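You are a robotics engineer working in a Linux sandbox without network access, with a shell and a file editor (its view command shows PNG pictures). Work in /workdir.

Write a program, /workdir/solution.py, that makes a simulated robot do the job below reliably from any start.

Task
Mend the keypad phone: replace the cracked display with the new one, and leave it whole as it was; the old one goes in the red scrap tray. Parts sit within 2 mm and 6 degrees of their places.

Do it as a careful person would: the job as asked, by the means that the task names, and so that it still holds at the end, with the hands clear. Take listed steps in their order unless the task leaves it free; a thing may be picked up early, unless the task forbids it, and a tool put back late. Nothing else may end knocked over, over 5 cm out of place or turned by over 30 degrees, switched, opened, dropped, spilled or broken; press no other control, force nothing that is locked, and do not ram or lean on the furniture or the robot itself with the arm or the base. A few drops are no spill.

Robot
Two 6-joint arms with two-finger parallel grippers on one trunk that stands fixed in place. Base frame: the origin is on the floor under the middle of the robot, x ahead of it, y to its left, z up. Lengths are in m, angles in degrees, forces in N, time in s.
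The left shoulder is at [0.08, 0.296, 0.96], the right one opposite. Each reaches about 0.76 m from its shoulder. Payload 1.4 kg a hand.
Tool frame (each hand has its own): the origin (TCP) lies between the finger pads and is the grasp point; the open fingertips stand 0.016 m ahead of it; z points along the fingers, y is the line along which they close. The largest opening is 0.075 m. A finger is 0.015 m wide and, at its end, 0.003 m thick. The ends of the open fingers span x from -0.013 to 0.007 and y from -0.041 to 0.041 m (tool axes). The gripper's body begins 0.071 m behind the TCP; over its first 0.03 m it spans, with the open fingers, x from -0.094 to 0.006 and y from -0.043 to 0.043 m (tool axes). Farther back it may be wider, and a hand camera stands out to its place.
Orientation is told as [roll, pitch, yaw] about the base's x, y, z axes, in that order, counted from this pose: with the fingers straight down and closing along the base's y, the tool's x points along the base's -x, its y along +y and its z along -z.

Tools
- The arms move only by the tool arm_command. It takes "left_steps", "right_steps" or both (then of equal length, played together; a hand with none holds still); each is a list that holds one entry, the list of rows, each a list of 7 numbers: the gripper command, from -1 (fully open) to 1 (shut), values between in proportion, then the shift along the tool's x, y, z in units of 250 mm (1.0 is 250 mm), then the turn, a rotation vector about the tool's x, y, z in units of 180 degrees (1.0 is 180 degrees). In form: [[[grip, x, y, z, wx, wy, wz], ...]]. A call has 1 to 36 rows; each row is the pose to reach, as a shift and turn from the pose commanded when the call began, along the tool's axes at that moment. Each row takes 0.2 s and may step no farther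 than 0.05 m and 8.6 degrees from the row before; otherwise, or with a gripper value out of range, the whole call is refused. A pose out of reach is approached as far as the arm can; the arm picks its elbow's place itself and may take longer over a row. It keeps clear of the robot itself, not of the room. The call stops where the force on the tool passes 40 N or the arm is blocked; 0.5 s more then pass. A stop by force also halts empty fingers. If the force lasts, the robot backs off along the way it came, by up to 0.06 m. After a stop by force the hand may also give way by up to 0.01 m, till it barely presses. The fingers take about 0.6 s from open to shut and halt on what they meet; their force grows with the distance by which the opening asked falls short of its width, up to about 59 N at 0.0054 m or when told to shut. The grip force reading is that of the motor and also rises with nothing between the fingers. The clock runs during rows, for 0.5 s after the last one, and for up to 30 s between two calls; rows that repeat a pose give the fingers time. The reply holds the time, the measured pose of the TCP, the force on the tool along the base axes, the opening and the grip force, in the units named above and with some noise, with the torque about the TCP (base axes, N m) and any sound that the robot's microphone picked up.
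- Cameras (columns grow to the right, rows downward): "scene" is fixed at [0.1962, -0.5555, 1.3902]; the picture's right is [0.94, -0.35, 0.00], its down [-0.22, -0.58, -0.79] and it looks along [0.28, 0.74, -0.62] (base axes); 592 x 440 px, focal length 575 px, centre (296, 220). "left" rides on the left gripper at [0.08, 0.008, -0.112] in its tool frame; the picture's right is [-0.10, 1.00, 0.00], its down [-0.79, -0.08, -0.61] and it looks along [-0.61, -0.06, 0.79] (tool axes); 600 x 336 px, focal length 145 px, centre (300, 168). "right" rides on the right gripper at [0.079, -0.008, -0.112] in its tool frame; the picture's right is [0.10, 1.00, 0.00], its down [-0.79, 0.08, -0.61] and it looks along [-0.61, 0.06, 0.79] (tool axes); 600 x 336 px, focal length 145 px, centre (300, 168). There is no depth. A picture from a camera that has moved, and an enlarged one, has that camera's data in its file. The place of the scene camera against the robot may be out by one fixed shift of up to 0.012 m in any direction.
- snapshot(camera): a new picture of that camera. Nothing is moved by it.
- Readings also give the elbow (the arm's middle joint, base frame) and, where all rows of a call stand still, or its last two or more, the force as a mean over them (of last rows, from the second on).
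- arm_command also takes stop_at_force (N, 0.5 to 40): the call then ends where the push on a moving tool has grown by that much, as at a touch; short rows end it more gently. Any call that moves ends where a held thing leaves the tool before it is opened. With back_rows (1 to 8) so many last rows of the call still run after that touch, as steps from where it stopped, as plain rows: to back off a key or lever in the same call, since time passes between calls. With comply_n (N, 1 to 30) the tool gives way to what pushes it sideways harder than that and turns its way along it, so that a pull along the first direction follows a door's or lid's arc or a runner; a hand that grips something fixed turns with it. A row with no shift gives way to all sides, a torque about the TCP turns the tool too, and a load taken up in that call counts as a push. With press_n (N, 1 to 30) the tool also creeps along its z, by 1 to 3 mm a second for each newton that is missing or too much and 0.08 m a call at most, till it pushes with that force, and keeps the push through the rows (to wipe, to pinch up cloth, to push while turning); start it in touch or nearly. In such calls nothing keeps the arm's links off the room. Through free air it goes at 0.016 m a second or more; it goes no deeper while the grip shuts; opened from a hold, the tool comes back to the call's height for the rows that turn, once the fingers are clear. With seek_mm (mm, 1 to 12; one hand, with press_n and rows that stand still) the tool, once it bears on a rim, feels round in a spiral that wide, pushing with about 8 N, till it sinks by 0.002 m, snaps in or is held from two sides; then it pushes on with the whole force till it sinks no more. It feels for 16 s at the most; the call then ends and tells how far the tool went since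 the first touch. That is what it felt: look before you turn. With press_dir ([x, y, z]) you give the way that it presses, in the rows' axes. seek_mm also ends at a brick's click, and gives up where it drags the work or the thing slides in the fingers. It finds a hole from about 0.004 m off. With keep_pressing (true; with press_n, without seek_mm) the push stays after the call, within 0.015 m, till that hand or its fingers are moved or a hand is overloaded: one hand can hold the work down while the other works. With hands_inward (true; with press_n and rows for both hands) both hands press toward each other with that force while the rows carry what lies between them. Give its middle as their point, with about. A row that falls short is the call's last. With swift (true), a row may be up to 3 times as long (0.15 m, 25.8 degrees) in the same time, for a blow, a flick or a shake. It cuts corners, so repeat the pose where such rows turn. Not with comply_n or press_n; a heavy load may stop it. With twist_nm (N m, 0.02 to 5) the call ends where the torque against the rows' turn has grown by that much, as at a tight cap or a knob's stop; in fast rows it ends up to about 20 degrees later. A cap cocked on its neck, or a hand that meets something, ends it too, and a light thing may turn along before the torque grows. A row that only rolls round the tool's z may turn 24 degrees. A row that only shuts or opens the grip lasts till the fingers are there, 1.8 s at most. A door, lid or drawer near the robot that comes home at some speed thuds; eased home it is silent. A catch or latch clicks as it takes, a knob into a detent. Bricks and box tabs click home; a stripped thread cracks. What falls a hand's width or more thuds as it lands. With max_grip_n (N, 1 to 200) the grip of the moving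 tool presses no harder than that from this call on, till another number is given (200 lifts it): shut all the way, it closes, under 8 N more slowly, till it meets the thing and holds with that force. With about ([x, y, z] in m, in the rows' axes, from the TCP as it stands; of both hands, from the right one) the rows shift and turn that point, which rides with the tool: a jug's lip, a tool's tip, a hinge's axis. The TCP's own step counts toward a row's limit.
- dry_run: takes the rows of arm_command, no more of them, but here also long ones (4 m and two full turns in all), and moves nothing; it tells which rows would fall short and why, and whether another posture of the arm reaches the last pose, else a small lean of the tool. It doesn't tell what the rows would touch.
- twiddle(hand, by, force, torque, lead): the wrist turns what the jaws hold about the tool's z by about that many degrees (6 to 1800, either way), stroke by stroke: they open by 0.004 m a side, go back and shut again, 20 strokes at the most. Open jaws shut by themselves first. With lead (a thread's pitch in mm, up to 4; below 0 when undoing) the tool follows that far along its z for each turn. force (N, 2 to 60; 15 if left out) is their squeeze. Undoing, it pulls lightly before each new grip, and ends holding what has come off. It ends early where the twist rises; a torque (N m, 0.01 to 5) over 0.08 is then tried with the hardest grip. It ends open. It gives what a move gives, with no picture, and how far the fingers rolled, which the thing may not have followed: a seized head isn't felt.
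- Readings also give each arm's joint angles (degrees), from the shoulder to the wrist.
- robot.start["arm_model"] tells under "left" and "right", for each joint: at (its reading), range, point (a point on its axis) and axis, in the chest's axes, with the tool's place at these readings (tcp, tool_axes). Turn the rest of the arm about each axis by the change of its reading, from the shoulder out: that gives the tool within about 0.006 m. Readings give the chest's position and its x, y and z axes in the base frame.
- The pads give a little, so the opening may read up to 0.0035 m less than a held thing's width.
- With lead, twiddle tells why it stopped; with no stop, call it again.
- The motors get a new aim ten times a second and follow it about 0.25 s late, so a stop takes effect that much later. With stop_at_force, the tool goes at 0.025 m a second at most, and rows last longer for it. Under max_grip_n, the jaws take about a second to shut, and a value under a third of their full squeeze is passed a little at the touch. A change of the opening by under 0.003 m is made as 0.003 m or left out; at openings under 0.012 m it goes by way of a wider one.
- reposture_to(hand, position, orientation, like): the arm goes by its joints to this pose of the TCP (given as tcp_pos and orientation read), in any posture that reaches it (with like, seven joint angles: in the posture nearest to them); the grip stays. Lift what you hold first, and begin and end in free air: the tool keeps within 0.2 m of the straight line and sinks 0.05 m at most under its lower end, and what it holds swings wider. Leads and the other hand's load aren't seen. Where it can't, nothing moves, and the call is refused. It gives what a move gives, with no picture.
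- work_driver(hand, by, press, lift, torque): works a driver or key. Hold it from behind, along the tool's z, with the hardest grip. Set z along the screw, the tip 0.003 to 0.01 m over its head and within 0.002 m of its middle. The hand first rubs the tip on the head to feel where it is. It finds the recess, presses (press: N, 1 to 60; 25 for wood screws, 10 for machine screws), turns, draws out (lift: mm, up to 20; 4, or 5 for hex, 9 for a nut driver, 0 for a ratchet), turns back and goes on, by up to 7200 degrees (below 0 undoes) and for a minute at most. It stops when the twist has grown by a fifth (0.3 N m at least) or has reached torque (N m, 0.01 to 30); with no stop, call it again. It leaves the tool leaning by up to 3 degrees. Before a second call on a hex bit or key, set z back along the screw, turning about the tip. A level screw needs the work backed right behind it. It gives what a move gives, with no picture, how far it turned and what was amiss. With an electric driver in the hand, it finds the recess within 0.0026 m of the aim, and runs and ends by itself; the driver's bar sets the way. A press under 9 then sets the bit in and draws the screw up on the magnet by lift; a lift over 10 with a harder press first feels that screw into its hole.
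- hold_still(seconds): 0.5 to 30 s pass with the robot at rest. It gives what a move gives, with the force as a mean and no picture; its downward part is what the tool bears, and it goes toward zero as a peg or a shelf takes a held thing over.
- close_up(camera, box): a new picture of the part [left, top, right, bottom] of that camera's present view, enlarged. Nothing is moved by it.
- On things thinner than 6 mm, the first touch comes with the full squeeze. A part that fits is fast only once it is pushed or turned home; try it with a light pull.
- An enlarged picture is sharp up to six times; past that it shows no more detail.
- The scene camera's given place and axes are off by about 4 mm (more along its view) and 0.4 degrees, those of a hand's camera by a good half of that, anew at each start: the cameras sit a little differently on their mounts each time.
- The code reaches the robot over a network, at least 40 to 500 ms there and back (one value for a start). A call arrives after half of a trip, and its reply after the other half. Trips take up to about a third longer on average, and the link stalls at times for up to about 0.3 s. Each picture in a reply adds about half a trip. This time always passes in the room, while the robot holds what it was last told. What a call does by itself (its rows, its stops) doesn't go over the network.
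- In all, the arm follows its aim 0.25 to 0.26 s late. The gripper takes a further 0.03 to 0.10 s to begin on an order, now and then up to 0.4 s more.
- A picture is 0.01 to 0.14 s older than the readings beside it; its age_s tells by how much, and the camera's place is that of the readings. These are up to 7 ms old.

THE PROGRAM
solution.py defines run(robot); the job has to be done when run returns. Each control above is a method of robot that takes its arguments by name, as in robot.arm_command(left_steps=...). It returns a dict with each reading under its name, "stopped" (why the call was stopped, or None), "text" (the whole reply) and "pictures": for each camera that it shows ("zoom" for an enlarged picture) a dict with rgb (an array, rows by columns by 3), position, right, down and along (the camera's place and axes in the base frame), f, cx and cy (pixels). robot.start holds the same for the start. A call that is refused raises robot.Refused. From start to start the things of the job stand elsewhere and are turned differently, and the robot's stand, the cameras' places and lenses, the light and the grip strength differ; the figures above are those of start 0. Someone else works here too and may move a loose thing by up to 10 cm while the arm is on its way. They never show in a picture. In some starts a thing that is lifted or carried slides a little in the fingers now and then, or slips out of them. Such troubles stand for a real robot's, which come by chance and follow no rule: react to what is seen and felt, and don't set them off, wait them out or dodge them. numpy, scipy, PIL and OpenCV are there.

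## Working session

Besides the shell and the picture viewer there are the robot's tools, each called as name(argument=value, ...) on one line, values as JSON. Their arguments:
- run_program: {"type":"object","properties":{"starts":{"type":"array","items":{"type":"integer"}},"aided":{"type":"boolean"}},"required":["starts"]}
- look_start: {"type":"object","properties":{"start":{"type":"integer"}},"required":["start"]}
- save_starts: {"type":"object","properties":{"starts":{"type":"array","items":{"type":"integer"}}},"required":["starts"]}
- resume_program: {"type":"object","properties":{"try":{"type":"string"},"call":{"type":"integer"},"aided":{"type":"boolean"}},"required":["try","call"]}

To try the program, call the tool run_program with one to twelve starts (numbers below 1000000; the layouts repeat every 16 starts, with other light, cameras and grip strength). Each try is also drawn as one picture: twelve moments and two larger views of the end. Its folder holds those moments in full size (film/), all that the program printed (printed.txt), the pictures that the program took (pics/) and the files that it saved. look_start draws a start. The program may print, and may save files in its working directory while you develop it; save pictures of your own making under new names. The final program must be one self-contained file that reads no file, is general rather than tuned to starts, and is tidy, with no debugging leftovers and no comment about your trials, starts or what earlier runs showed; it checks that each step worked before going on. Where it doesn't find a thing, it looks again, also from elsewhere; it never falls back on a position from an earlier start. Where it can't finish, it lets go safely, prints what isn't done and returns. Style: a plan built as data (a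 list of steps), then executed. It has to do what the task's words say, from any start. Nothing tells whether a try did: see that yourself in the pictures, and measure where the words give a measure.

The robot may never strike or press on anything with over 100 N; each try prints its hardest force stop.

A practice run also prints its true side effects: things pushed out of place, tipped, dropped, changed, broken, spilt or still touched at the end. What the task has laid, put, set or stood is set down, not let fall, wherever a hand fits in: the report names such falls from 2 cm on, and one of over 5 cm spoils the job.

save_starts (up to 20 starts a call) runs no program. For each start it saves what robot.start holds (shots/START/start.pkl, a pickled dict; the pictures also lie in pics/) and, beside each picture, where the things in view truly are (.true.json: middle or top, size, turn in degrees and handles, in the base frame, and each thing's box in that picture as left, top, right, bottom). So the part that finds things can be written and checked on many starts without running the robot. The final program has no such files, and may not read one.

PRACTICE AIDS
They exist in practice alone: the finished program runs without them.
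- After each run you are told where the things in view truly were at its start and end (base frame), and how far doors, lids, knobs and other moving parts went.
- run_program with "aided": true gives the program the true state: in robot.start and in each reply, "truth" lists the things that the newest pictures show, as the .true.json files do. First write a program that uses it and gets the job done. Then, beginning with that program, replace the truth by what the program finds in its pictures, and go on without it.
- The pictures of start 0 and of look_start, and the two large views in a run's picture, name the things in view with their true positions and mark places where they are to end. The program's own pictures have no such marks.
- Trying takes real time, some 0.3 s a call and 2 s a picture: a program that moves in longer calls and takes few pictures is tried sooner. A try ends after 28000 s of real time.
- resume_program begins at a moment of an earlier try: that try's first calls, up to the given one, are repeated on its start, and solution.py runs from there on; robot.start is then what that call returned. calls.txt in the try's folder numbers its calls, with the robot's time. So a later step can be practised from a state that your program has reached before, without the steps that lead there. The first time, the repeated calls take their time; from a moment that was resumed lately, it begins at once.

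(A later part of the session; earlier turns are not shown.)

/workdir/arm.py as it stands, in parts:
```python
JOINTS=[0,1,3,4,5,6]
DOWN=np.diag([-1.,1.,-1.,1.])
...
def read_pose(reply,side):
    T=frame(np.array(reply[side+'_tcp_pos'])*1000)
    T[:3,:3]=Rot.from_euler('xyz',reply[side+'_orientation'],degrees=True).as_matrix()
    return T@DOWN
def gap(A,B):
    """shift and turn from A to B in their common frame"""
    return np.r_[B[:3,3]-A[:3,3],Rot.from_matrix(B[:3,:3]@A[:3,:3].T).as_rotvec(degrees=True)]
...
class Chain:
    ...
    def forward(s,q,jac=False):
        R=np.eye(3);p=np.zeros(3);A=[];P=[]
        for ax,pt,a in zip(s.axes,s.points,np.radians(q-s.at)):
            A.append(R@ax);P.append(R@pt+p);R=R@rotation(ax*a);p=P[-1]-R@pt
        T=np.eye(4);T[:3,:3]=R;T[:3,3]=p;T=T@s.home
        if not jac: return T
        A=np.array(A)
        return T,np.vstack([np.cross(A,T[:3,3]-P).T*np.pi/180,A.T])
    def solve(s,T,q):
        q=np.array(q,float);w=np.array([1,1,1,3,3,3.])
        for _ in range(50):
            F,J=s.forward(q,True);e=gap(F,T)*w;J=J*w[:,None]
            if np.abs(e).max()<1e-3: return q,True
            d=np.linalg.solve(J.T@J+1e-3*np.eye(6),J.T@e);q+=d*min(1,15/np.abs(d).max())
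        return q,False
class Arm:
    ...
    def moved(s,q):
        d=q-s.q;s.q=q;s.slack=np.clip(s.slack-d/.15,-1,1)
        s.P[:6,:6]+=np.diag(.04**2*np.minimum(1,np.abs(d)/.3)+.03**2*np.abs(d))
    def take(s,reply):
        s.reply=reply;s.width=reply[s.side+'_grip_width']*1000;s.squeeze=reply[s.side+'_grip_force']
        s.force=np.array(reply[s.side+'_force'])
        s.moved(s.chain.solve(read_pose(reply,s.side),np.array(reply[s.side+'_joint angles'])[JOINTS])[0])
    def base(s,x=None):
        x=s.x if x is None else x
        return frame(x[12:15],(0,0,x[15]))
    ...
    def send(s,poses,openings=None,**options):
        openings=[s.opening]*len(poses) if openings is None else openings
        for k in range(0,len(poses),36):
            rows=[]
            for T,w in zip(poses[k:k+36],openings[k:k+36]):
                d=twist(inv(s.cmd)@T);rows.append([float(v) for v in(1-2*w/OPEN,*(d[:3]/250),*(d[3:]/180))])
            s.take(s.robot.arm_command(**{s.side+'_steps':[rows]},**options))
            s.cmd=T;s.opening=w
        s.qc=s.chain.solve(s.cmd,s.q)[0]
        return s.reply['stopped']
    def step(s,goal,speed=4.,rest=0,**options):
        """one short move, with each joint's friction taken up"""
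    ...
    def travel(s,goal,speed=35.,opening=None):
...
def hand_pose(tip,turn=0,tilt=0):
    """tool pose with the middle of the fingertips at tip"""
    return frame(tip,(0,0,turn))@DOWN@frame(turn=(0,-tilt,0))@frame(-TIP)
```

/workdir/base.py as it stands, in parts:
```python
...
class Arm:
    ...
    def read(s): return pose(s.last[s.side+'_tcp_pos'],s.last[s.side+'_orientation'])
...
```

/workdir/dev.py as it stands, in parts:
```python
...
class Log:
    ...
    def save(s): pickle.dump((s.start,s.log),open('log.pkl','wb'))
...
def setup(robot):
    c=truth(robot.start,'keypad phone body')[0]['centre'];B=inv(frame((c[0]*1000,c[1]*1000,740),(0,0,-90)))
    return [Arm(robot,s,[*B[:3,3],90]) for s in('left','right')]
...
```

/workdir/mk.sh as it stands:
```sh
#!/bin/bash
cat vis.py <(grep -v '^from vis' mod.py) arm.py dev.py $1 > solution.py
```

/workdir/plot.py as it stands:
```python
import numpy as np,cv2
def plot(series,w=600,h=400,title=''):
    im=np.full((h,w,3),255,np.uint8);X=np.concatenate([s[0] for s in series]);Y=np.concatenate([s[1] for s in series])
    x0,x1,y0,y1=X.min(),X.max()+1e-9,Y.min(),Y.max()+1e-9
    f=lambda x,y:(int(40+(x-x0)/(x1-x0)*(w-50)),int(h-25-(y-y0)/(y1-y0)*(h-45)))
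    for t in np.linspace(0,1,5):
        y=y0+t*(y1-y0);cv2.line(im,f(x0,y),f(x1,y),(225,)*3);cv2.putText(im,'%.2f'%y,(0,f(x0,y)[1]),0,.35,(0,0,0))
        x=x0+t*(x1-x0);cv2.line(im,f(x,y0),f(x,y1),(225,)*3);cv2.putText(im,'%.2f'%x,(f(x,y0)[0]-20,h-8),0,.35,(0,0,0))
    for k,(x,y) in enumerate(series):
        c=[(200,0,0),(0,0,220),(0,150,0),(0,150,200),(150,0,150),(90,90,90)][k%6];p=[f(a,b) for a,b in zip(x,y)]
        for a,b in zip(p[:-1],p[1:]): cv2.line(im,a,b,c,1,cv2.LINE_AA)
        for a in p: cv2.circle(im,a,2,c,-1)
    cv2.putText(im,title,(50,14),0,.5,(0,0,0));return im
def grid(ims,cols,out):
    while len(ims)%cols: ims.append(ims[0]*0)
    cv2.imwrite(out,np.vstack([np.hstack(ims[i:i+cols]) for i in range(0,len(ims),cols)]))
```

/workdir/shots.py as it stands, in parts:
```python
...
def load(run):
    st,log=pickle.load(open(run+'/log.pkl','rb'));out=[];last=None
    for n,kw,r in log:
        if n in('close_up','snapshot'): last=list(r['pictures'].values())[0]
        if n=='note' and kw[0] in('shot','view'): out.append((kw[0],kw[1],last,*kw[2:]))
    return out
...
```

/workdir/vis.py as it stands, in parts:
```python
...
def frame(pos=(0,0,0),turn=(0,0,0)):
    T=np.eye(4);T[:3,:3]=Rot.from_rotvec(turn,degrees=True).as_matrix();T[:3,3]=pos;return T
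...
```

View /workdir/m.png

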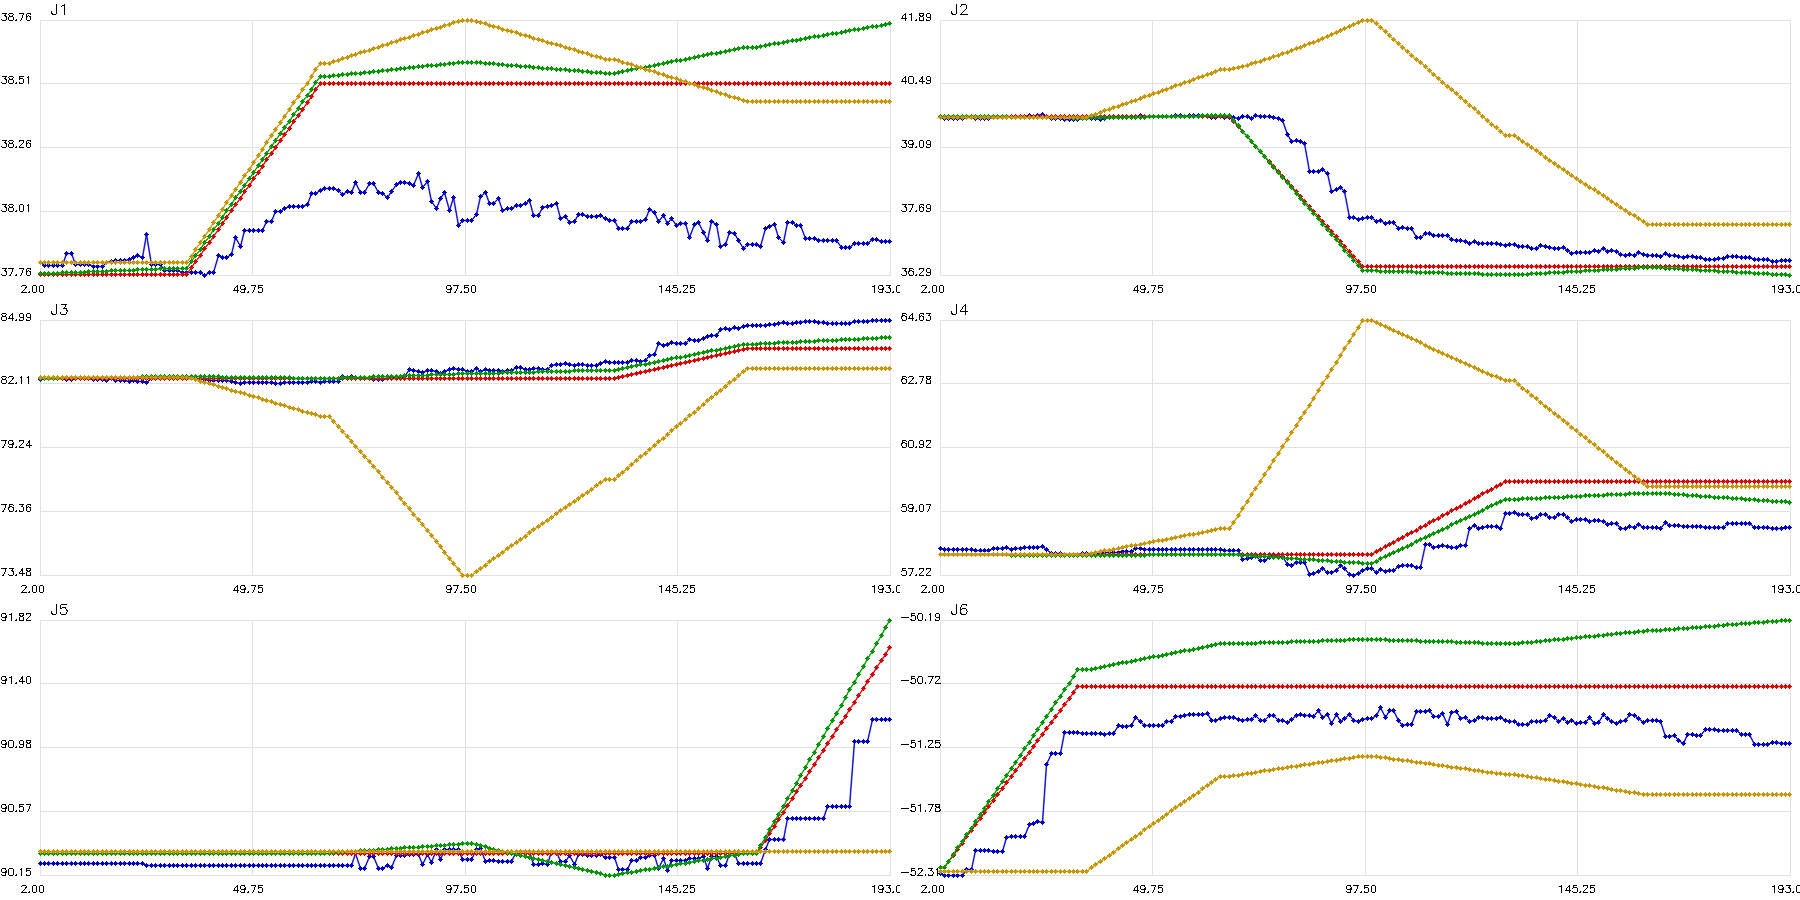

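View /workdir/m2.png

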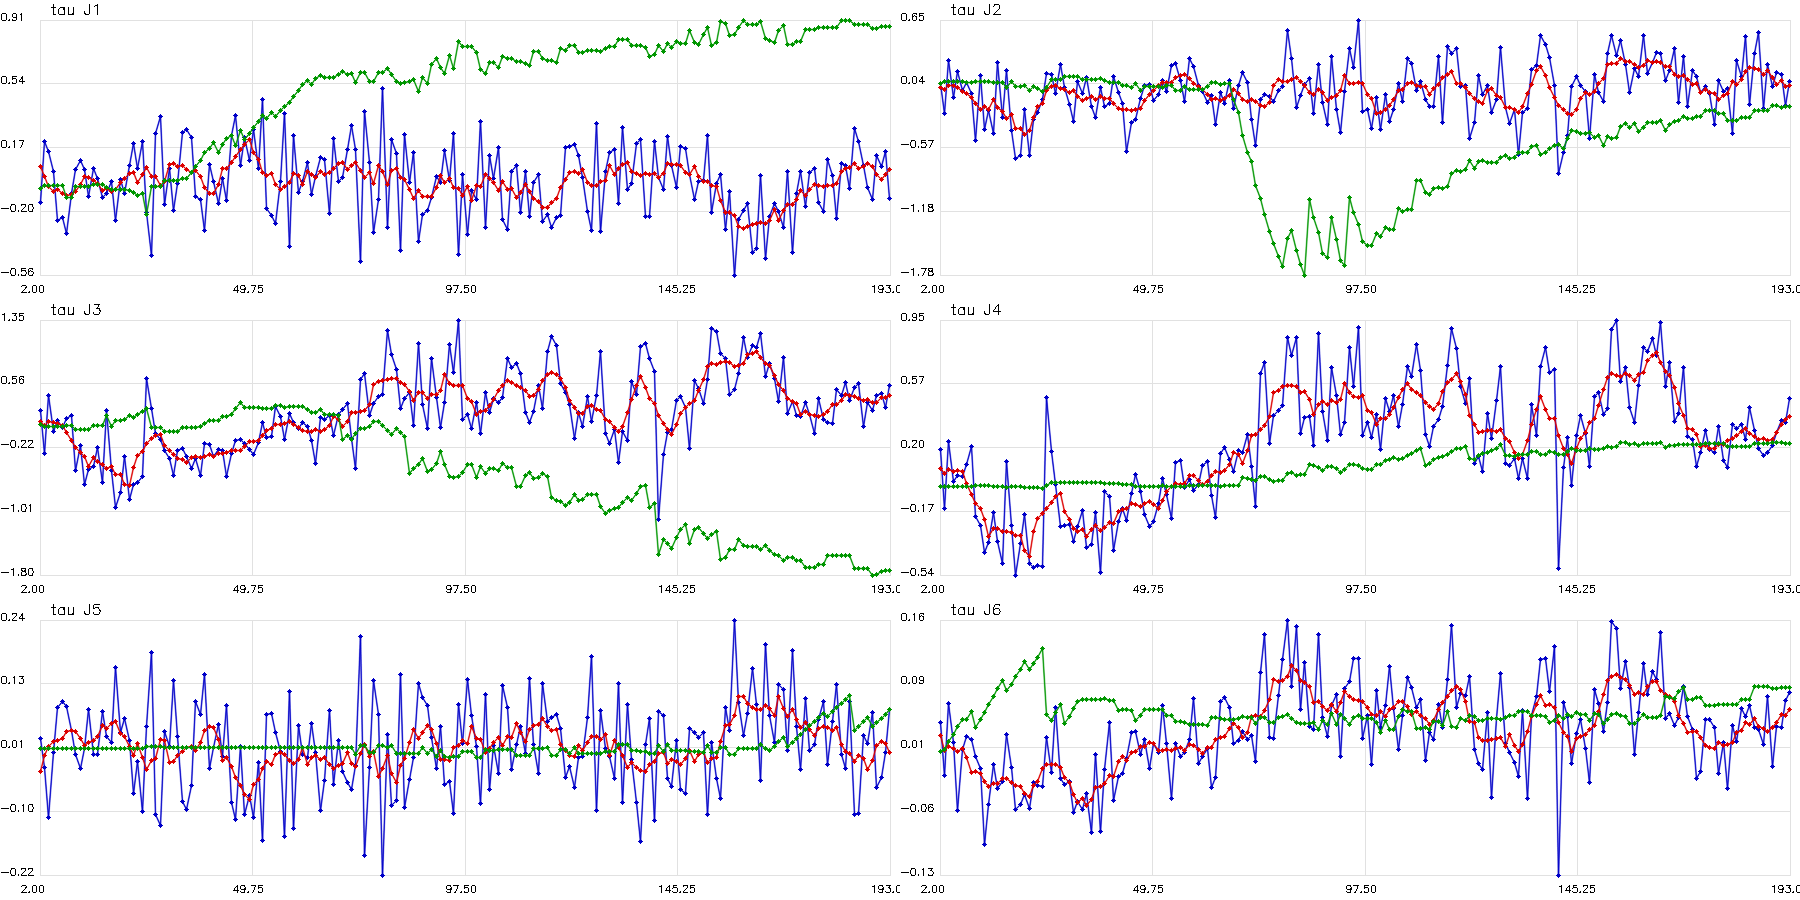

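```bash
cd /workdir && cat > an4.py <<'EOF'
import pickle,sys
exec(open('vis.py').read());exec(open('arm.py').read())
from plot import *
st,log=pickle.load(open(sys.argv[1]+'/log.pkl','rb'));ch=Chain(st,'left')
calls=[(kw,r) for n,kw,r in log if n=='arm_command' and 'left_steps' in kw]
C=read_pose(st,'left');q=ch.at;E=[];Q=[];G=[]
for kw,r in calls:
    row=np.array(kw['left_steps'][0][-1]);C=C@frame(row[1:4]*250,row[4:]*180)
    q=ch.solve(read_pose(r,'left'),np.array(r['left_joint angles'])[JOINTS])[0];qc=ch.solve(C,q)[0];E.append(qc-q);Q.append(q);G.append(gap(read_pose(r,'left'),C))
E=np.array(E);G=np.array(G);t=np.arange(len(E))
grid([plot([(t,np.clip(E[:,j],-4,4))],900,300,'lag J%d'%(j+1)) for j in range(6)]+[plot([(t,np.clip(G[:,j],-20,20)) for j in r],900,300,'gap') for r in((0,1,2),(3,4,5))],2,'m.png')
EOF
python3 an4.py runs/013_start2
```

```text
(no output)
```

View /workdir/m.png

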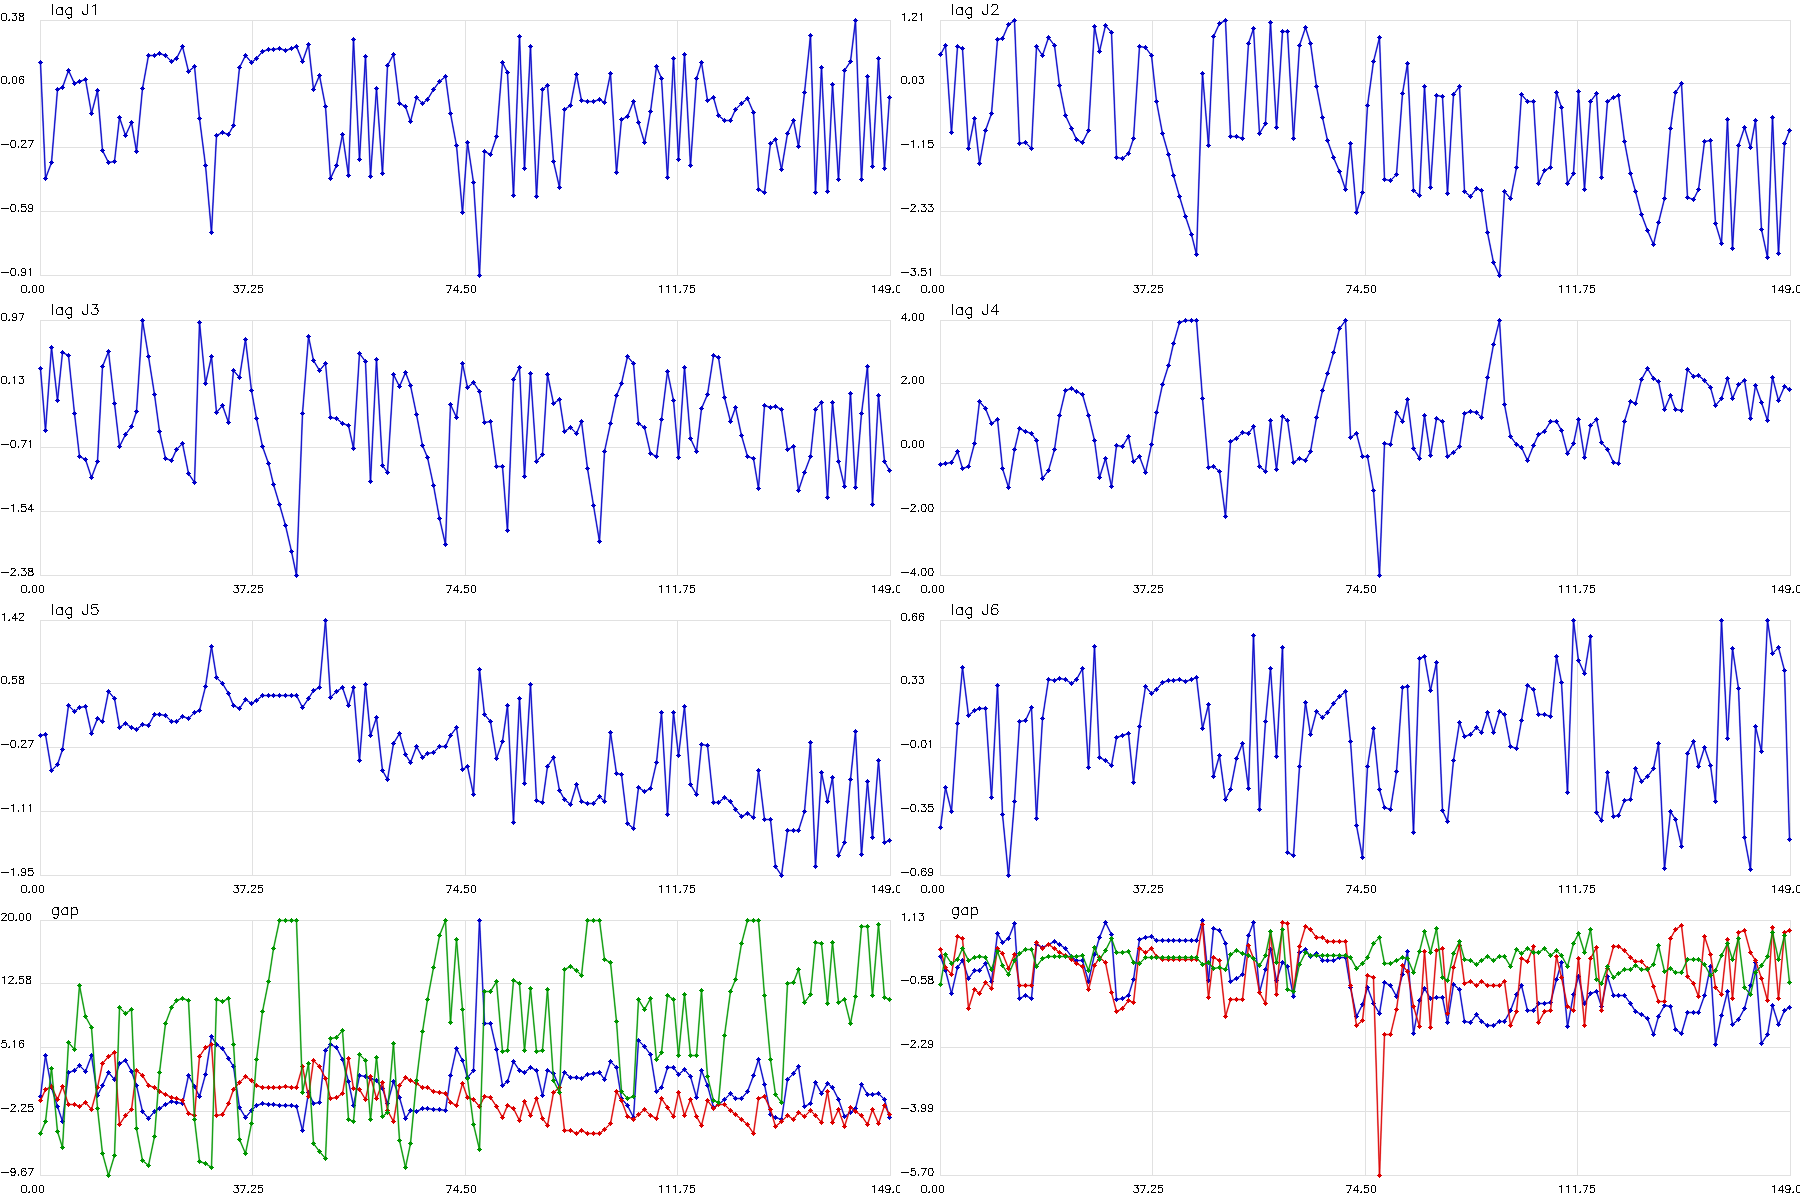

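```bash
cd /workdir && python3 - <<'EOF'
import pickle,numpy as np
np.set_printoptions(suppress=True,linewidth=200,precision=2)
st,log=pickle.load(open('runs/013_start2/log.pkl','rb'))
calls=[(kw,r) for n,kw,r in log if n=='arm_command' and 'left_steps' in kw]
for i,(kw,r) in enumerate(calls):
    extra=[l for l in r['text'].split('\n') if not l.startswith(('clock','left','right','chest'))]
    if r['stopped'] or extra or 70<i<81 or 119<i<131:
        rows=kw['left_steps'][0];print(i,len(rows),np.array(rows[-1])*[1,250,250,250,180,180,180],r['clock'],r['left_tcp_pos'],r['left_grip_width'],r['left_force'],r['stopped'],extra)
EOF
```

```text
8 2 [ 1.   -0.22  0.35 -5.99  0.   -0.   -0.  ] 21.0 [0.3996, 0.1284, 0.7978] 0.0578 [2.2, -0.9, -2.8] None ['heard: pop']
23 2 [ 1.   -0.12  0.09 -4.   -0.   -0.    0.  ] 48.2 [0.3963, 0.0213, 0.7867] 0.0578 [0.1, 0.6, -1.6] None ['heard: pop']
46 2 [  1.    -3.12   4.15 -30.3   -1.02  -1.49   0.48] 83.9 [0.4037, 0.0699, 0.8483] 0.0517 [-0.2, 0.8, -1.4] None ['heard: pop']
71 2 [ 1.   -0.12  0.08 -4.    0.    0.    0.  ] 132.2 [0.3977, 0.0504, 0.7906] 0.0407 [-0.9, 2.1, -9.9] None []
72 2 [ 1.   -0.12  0.08 -4.    0.    0.    0.  ] 134.7 [0.3936, 0.0514, 0.8085] 0.0122 [-1.7, 1.6, -1.0] stopped in row 2 (left hand): the held thing left the tool; the commanded pose is now the measured one ['stopped in row 2 (left hand): the held thing left the tool; the commanded pose is now the measured one']
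73 2 [  1.    -0.42   5.45 -35.46  -1.49  -0.66   0.4 ] 135.7 [0.3953, 0.0523, 0.8344] 0.0 [0.0, 0.8, -2.7] None []
74 7 [  1.   164.67  -0.14   8.99  -1.24   0.8    0.19] 137.7 [0.4007, 0.2139, 0.8269] 0.0 [3.3, -1.9, -0.3] None []
75 9 [  1.     2.16 -10.65  67.79   2.21   0.74  -0.24] 140.1 [0.3967, 0.216, 0.7666] 0.0 [-0.3, -0.5, 1.9] None []
76 6 [ 1.    0.48 -0.97 15.26  0.14 -0.39 -0.7 ] 141.9 [0.3953, 0.2165, 0.7566] 0.0 [-1.7, -0.8, 5.2] None []
77 4 [-0.47  0.    0.   -0.   -0.   -0.    0.  ] 144.1 [0.3723, 0.2173, 0.7595] 0.0551 [-3.5, -2.0, 4.3] None []
78 6 [ -0.47  -4.46  15.47 -36.12  -3.62  -0.35   0.76] 145.8 [0.4044, 0.2123, 0.7777] 0.0555 [2.4, -1.2, -1.0] None []
79 4 [-1.  0.  0.  0.  0.  0. -0.] 147.4 [0.4044, 0.2125, 0.7777] 0.0749 [-0.2, -1.2, -0.2] None []
80 7 [ -1.     0.24  -5.45 -50.33   1.96   0.01  -0.  ] 149.4 [0.3975, 0.2153, 0.8262] 0.0749 [2.6, -1.4, -1.9] None []
99 2 [ 1.   -0.24  0.18 -3.99  0.   -0.   -0.  ] 187.8 [0.3985, 0.0986, 0.8095] 0.0388 [1.4, 0.4, -1.3] None ['heard: pop']
120 2 [ 1.   -0.38  0.21 -7.99 -0.   -0.    0.  ] 233.6 [0.3985, 0.0982, 0.7878] 0.0353 [0.7, -0.4, 0.8] None []
121 2 [ 1.   -0.28  0.16 -5.99 -0.   -0.    0.  ] 234.6 [0.3978, 0.0989, 0.7887] 0.0353 [-0.4, 0.1, -0.9] None []
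122 2 [ 1.   -0.19  0.11 -3.99 -0.   -0.    0.  ] 235.4 [0.3984, 0.0994, 0.7913] 0.0323 [1.2, -0.5, -0.9] stopped in row 2 (left hand): the held thing left the tool; the commanded pose is now the measured one ['stopped in row 2 (left hand): the held thing left the tool; the commanded pose is now the measured one']
123 2 [ 1.   -0.19  0.11 -3.99 -0.   -0.    0.  ] 236.4 [0.3983, 0.1, 0.7911] 0.0323 [-0.3, 1.0, -0.6] None []
124 2 [ 1.   -0.19  0.11 -3.99 -0.   -0.    0.  ] 237.4 [0.3976, 0.1006, 0.792] 0.0323 [-1.0, 1.4, -2.3] None []
125 2 [ 1.   -0.19  0.11 -3.99 -0.   -0.    0.  ] 238.4 [0.3957, 0.1016, 0.7943] 0.0323 [0.1, -0.7, -1.8] None []
126 2 [  1.     2.58   3.98 -36.64  -1.42   0.02  -1.12] 239.3 [0.397, 0.1017, 0.8316] 0.0323 [-0.9, 1.8, -1.7] None []
127 10 [  1.   243.5   -0.65   2.54  -1.89   2.18   0.41] 242.0 [0.4035, 0.3446, 0.8276] 0.0323 [1.1, -0.2, -0.8] None []
128 9 [ 1.   -0.69 -8.98 64.97  1.9  -0.06 -0.18] 244.3 [0.4035, 0.3449, 0.7695] 0.0323 [-1.5, -0.4, 1.0] None []
129 7 [ 1.   -1.97  4.04 13.89 -0.58 -0.75  0.37] 246.3 [0.4085, 0.3446, 0.76] 0.0323 [-2.9, -0.6, 4.1] None []
130 4 [-0.33  0.    0.    0.   -0.   -0.    0.  ] 248.3 [0.4087, 0.344, 0.7609] 0.0502 [-0.8, 0.6, -0.6] None []
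```

```bash
cd /workdir
python3 - <<'EOF'
s=open('arm.py').read()
s=s.replace("""        s.moved(s.chain.solve(read_pose(reply,s.side),np.array(reply[s.side+'_joint angles'])[JOINTS])[0])
""","""        q=np.array(reply[s.side+'_joint angles'])[JOINTS];F,J=s.chain.forward(q,True)
        s.moved(q+np.linalg.solve(J.T@J+np.eye(6),J.T@gap(F,read_pose(reply,s.side))))
""")
s=s.replace("""            s.cmd=T;s.opening=w
""","""            s.cmd=T;s.opening=w
            if s.reply['stopped']:
                s.cmd=read_pose(s.reply,s.side);break
""")
open('arm.py','w').write(s)
EOF
cat > e4.py <<'EOF'
def run(robot):
    robot=Log(robot);L,R=setup(robot)
    R.travel(R.base()@frame((250,-350,960))@DOWN)
    L.travel(hand_pose((-20,-30,150),0,0))
    L.travel(hand_pose((0,0,90),0,10));F=L.chain.forward
    q0=L.q.copy();out=[];rng=np.random.default_rng(0);lag=np.zeros(6)
    for k in range(150):
        if k%2==0: lag=np.clip(rng.uniform(-1,1,6)+.3*(q0-L.q),-1,1)*L.DEAD
        n=int(rng.choice([1,8,30]));a=L.q.copy();t=L.reply['clock'];old=L.qc-L.q
        L.send([F(a+lag)]*n);out.append(np.r_[lag,old,L.q-a,L.reply['clock']-t])
    np.save('creep.npy',out)
    robot.save()
EOF
./mk.sh e4.py
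```

```text
(no output)
```

run_program(starts=[2,11], aided=true)

```text
start 2: the program ran to its end; ended at 510 s after 153 calls; force stops 0; side effects: none; picture: runs/017_start2/film.png
truly, at the start (base frame, m): new display middle [0.278, 0.222, 0.755], turned -68.0 degrees; keypad middle [0.4, 0.06, 0.775], turned -90.0 degrees; keypad phone body middle [0.4, 0.085, 0.766], turned -90.0 degrees; blue front cover middle [0.4, 0.085, 0.774], turned -90.0 degrees; yellow guard middle [0.4, 0.138, 0.773], turned -90.0 degrees; yellow guard middle [0.4, 0.032, 0.773], turned -90.0 degrees; cracked display middle [0.4, 0.109, 0.771], turned -90.0 degrees; red scrap tray inside top [0.42, -0.215, 0.744], turned -90.0 degrees; display rest board middle [0.278, 0.222, 0.746], turned -72.0 degrees; red scrap tray middle [0.42, -0.215, 0.751], turned -90.0 degrees; phone repair leaflet middle [0.578, 0.081, 0.873], turned -87.0 degrees
truly, at the end (base frame, m): new display middle [0.278, 0.222, 0.755], turned -68.0 degrees; keypad middle [0.4, 0.06, 0.775], turned -90.0 degrees; keypad phone body middle [0.4, 0.085, 0.766], turned -90.0 degrees; blue front cover middle [0.4, 0.085, 0.774], turned -90.0 degrees; yellow guard middle [0.4, 0.138, 0.773], turned -90.0 degrees; yellow guard middle [0.4, 0.032, 0.773], turned -90.0 degrees; cracked display middle [0.4, 0.109, 0.771], turned -90.0 degrees; red scrap tray inside top [0.42, -0.215, 0.744], turned -90.0 degrees; phone repair leaflet middle [0.578, 0.081, 0.873], turned -87.0 degrees; display rest board middle [0.278, 0.222, 0.746], turned -72.0 degrees; aluminium plunger middle [0.296, -0.541, 0.781], turned -90.0 degrees; aluminium plunger middle [0.352, -0.541, 0.781], turned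 -90.0 degrees; green cartridge middle [0.408, -0.541, 0.789], turned -90.0 degrees; aluminium plunger middle [0.296, -0.593, 0.781], turned -90.0 degrees; red scrap tray middle [0.42, -0.215, 0.751], turned -90.0 degrees; aluminium plunger middle [0.352, -0.593, 0.781], turned -90.0 degrees

start 11: the program ran to its end; ended at 520 s after 153 calls; force stops 0; side effects: none; picture: runs/017_start11/film.png
truly, at the start (base frame, m): new display middle [0.344, 0.187, 0.755], turned -89.0 degrees; keypad middle [0.45, 0.01, 0.775], turned -90.0 degrees; keypad phone body middle [0.45, 0.035, 0.766], turned -90.0 degrees; steel retainer middle [0.45, 0.055, 0.772], turned -90.0 degrees; blue front cover middle [0.45, 0.035, 0.774], turned -90.0 degrees; yellow guard middle [0.45, 0.088, 0.773], turned -90.0 degrees; yellow guard middle [0.45, -0.018, 0.773], turned -90.0 degrees; cracked display middle [0.45, 0.059, 0.771], turned -90.0 degrees; red scrap tray inside top [0.47, -0.265, 0.744], turned -90.0 degrees; display rest board middle [0.344, 0.187, 0.746], turned -93.0 degrees; red scrap tray middle [0.47, -0.265, 0.751], turned -90.0 degrees; phone repair leaflet middle [0.628, 0.09, 0.873], turned -84.0 degrees
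truly, at the end (base frame, m): new display middle [0.344, 0.187, 0.755], turned -89.0 degrees; keypad middle [0.45, 0.01, 0.775], turned -90.0 degrees; keypad phone body middle [0.45, 0.035, 0.766], turned -90.0 degrees; steel retainer middle [0.45, 0.055, 0.772], turned -90.0 degrees; blue front cover middle [0.45, 0.035, 0.774], turned -90.0 degrees; yellow guard middle [0.45, 0.088, 0.773], turned -90.0 degrees; yellow guard middle [0.45, -0.018, 0.773], turned -90.0 degrees; cracked display middle [0.45, 0.059, 0.771], turned -90.0 degrees; red scrap tray inside top [0.47, -0.265, 0.744], turned -90.0 degrees; phone repair leaflet middle [0.628, 0.09, 0.873], turned -84.0 degrees; display rest board middle [0.344, 0.187, 0.746], turned -93.0 degrees; aluminium plunger middle [0.346, -0.591, 0.781], turned -90.0 degrees; red scrap tray middle [0.47, -0.265, 0.751], turned -90.0 degrees; aluminium plunger middle [0.402, -0.591, 0.781], turned -90.0 degrees; aluminium plunger middle [0.346, -0.643, 0.781], turned -90.0 degrees; green cartridge middle [0.458, -0.591, 0.789], turned -90.0 degrees
```

```bash
cd /workdir && cat > an5.py <<'EOF'
from plot import *
import plot as P,sys
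np.set_printoptions(suppress=True,linewidth=200,precision=3)
def scat(series,title):
    old=cv2.line
    def ln(im,a,b,c,*k):
        if len(k)==0: old(im,a,b,c)
    cv2.line=ln;im=plot(series,600,330,title);cv2.line=old;return im
ims=[]
for r in sys.argv[1:]:
    d=np.load(r+'/creep.npy');T=d[:,18]
    for j in range(6):
        ims.append(scat([(d[m,j],d[m,12+j]) for m in(T<1.5,(T>1.5)&(T<4),T>4)],'J%d'%(j+1)))
        A=np.c_[d[:,j]*T,T,d[:,j]-d[:,6+j],d[:,j]];c=np.linalg.lstsq(A,d[:,12+j],rcond=None)[0];print(j+1,c,np.std(A@c-d[:,12+j]))
grid(ims,3,'m.png')
EOF
python3 an5.py runs/017_start2 runs/017_start11
```

```text
1 [0.004 0.004 0.24  0.208] 0.058802715873275006
2 [0.009 0.002 0.034 0.031] 0.05524880786423524
3 [ 0.026  0.    -0.031  0.159] 0.07839124969033172
4 [-0.015  0.003  0.105  0.267] 0.14001377874491663
5 [-0.013  0.     0.158  0.142] 0.06313041336648552
6 [-0.023  0.002  0.154  0.292] 0.08733644051041393
1 [-0.006 -0.001  0.274  0.196] 0.050093506325792424
2 [0.005 0.002 0.035 0.035] 0.05254952421928536
3 [ 0.059 -0.006  0.238  0.026] 0.20569287310068404
4 [0.007 0.002 0.074 0.212] 0.17162538013005554
5 [-0.003 -0.     0.161  0.044] 0.046597364247360155
6 [-0.019 -0.003  0.133  0.227] 0.07502531040739417
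```

View /workdir/m.png

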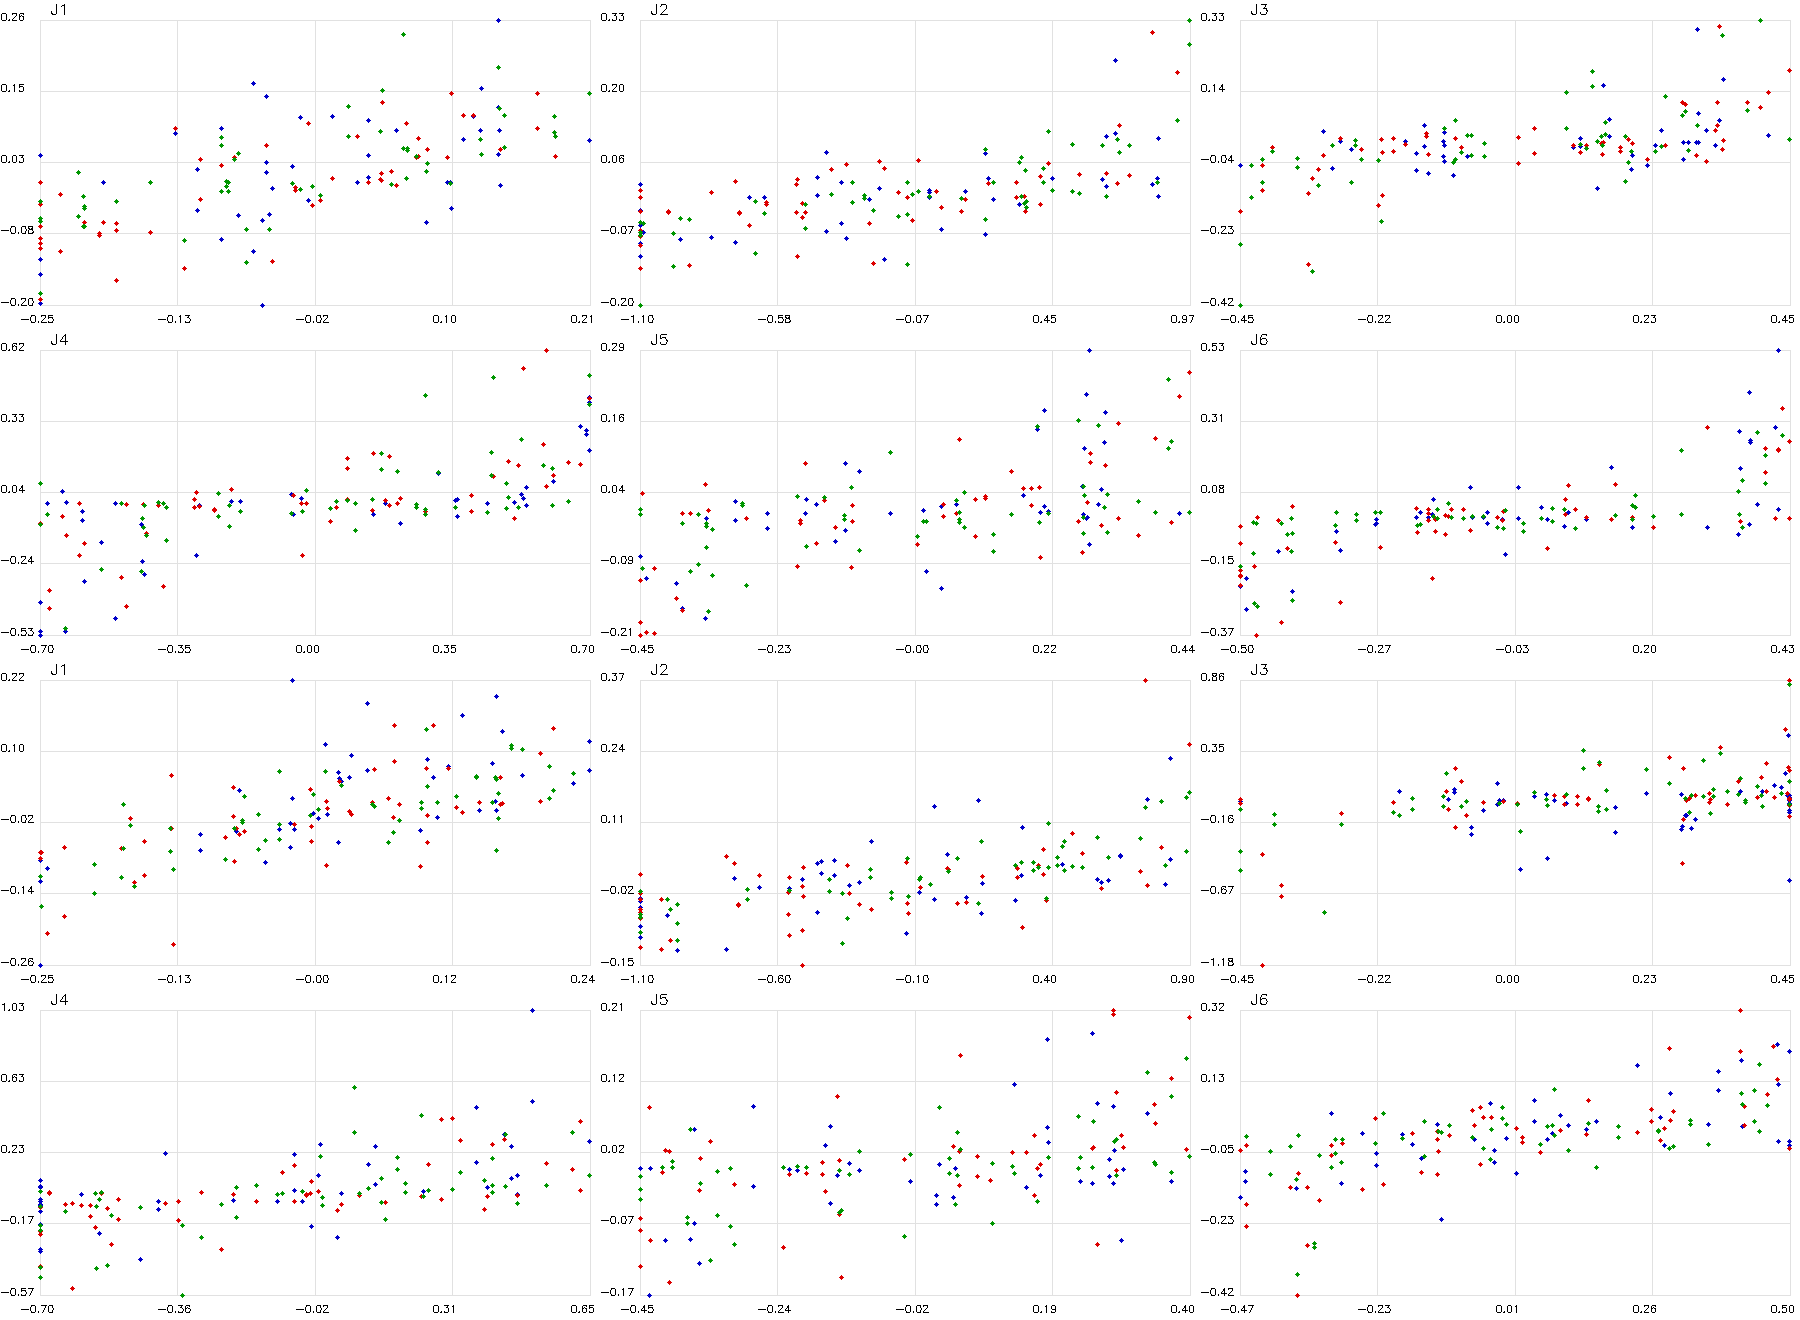

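```bash
cd /workdir && cat > an6.py <<'EOF'
import pickle,sys
exec(open('vis.py').read());exec(open('arm.py').read())
from plot import *
ims=[]
for run in sys.argv[1:]:
    st,log=pickle.load(open(run+'/log.pkl','rb'));ch=Chain(st,'left')
    calls=[(kw,r) for n,kw,r in log if n=='arm_command' and 'left_steps' in kw]
    C=read_pose(st,'left');A=[];B=[];T0=read_pose(calls[1][1],'left')
    for kw,r in calls:
        row=np.array(kw['left_steps'][0][-1]);C=C@frame(row[1:4]*250,row[4:]*180)
        A.append(gap(T0,C));B.append(gap(T0,read_pose(r,'left')))
    A=np.array(A)[2:];B=np.array(B)[2:];t=np.arange(len(A))
    ims.append([plot([(t,A[:,j]),(t,B[:,j])],900,260,'xyzXYZ'[j]) for j in range(6)])
grid([i for p in zip(*ims) for i in p],len(ims),'m.png')
EOF
python3 an6.py runs/016_start2 runs/017_start11
```

```text
(no output)
```

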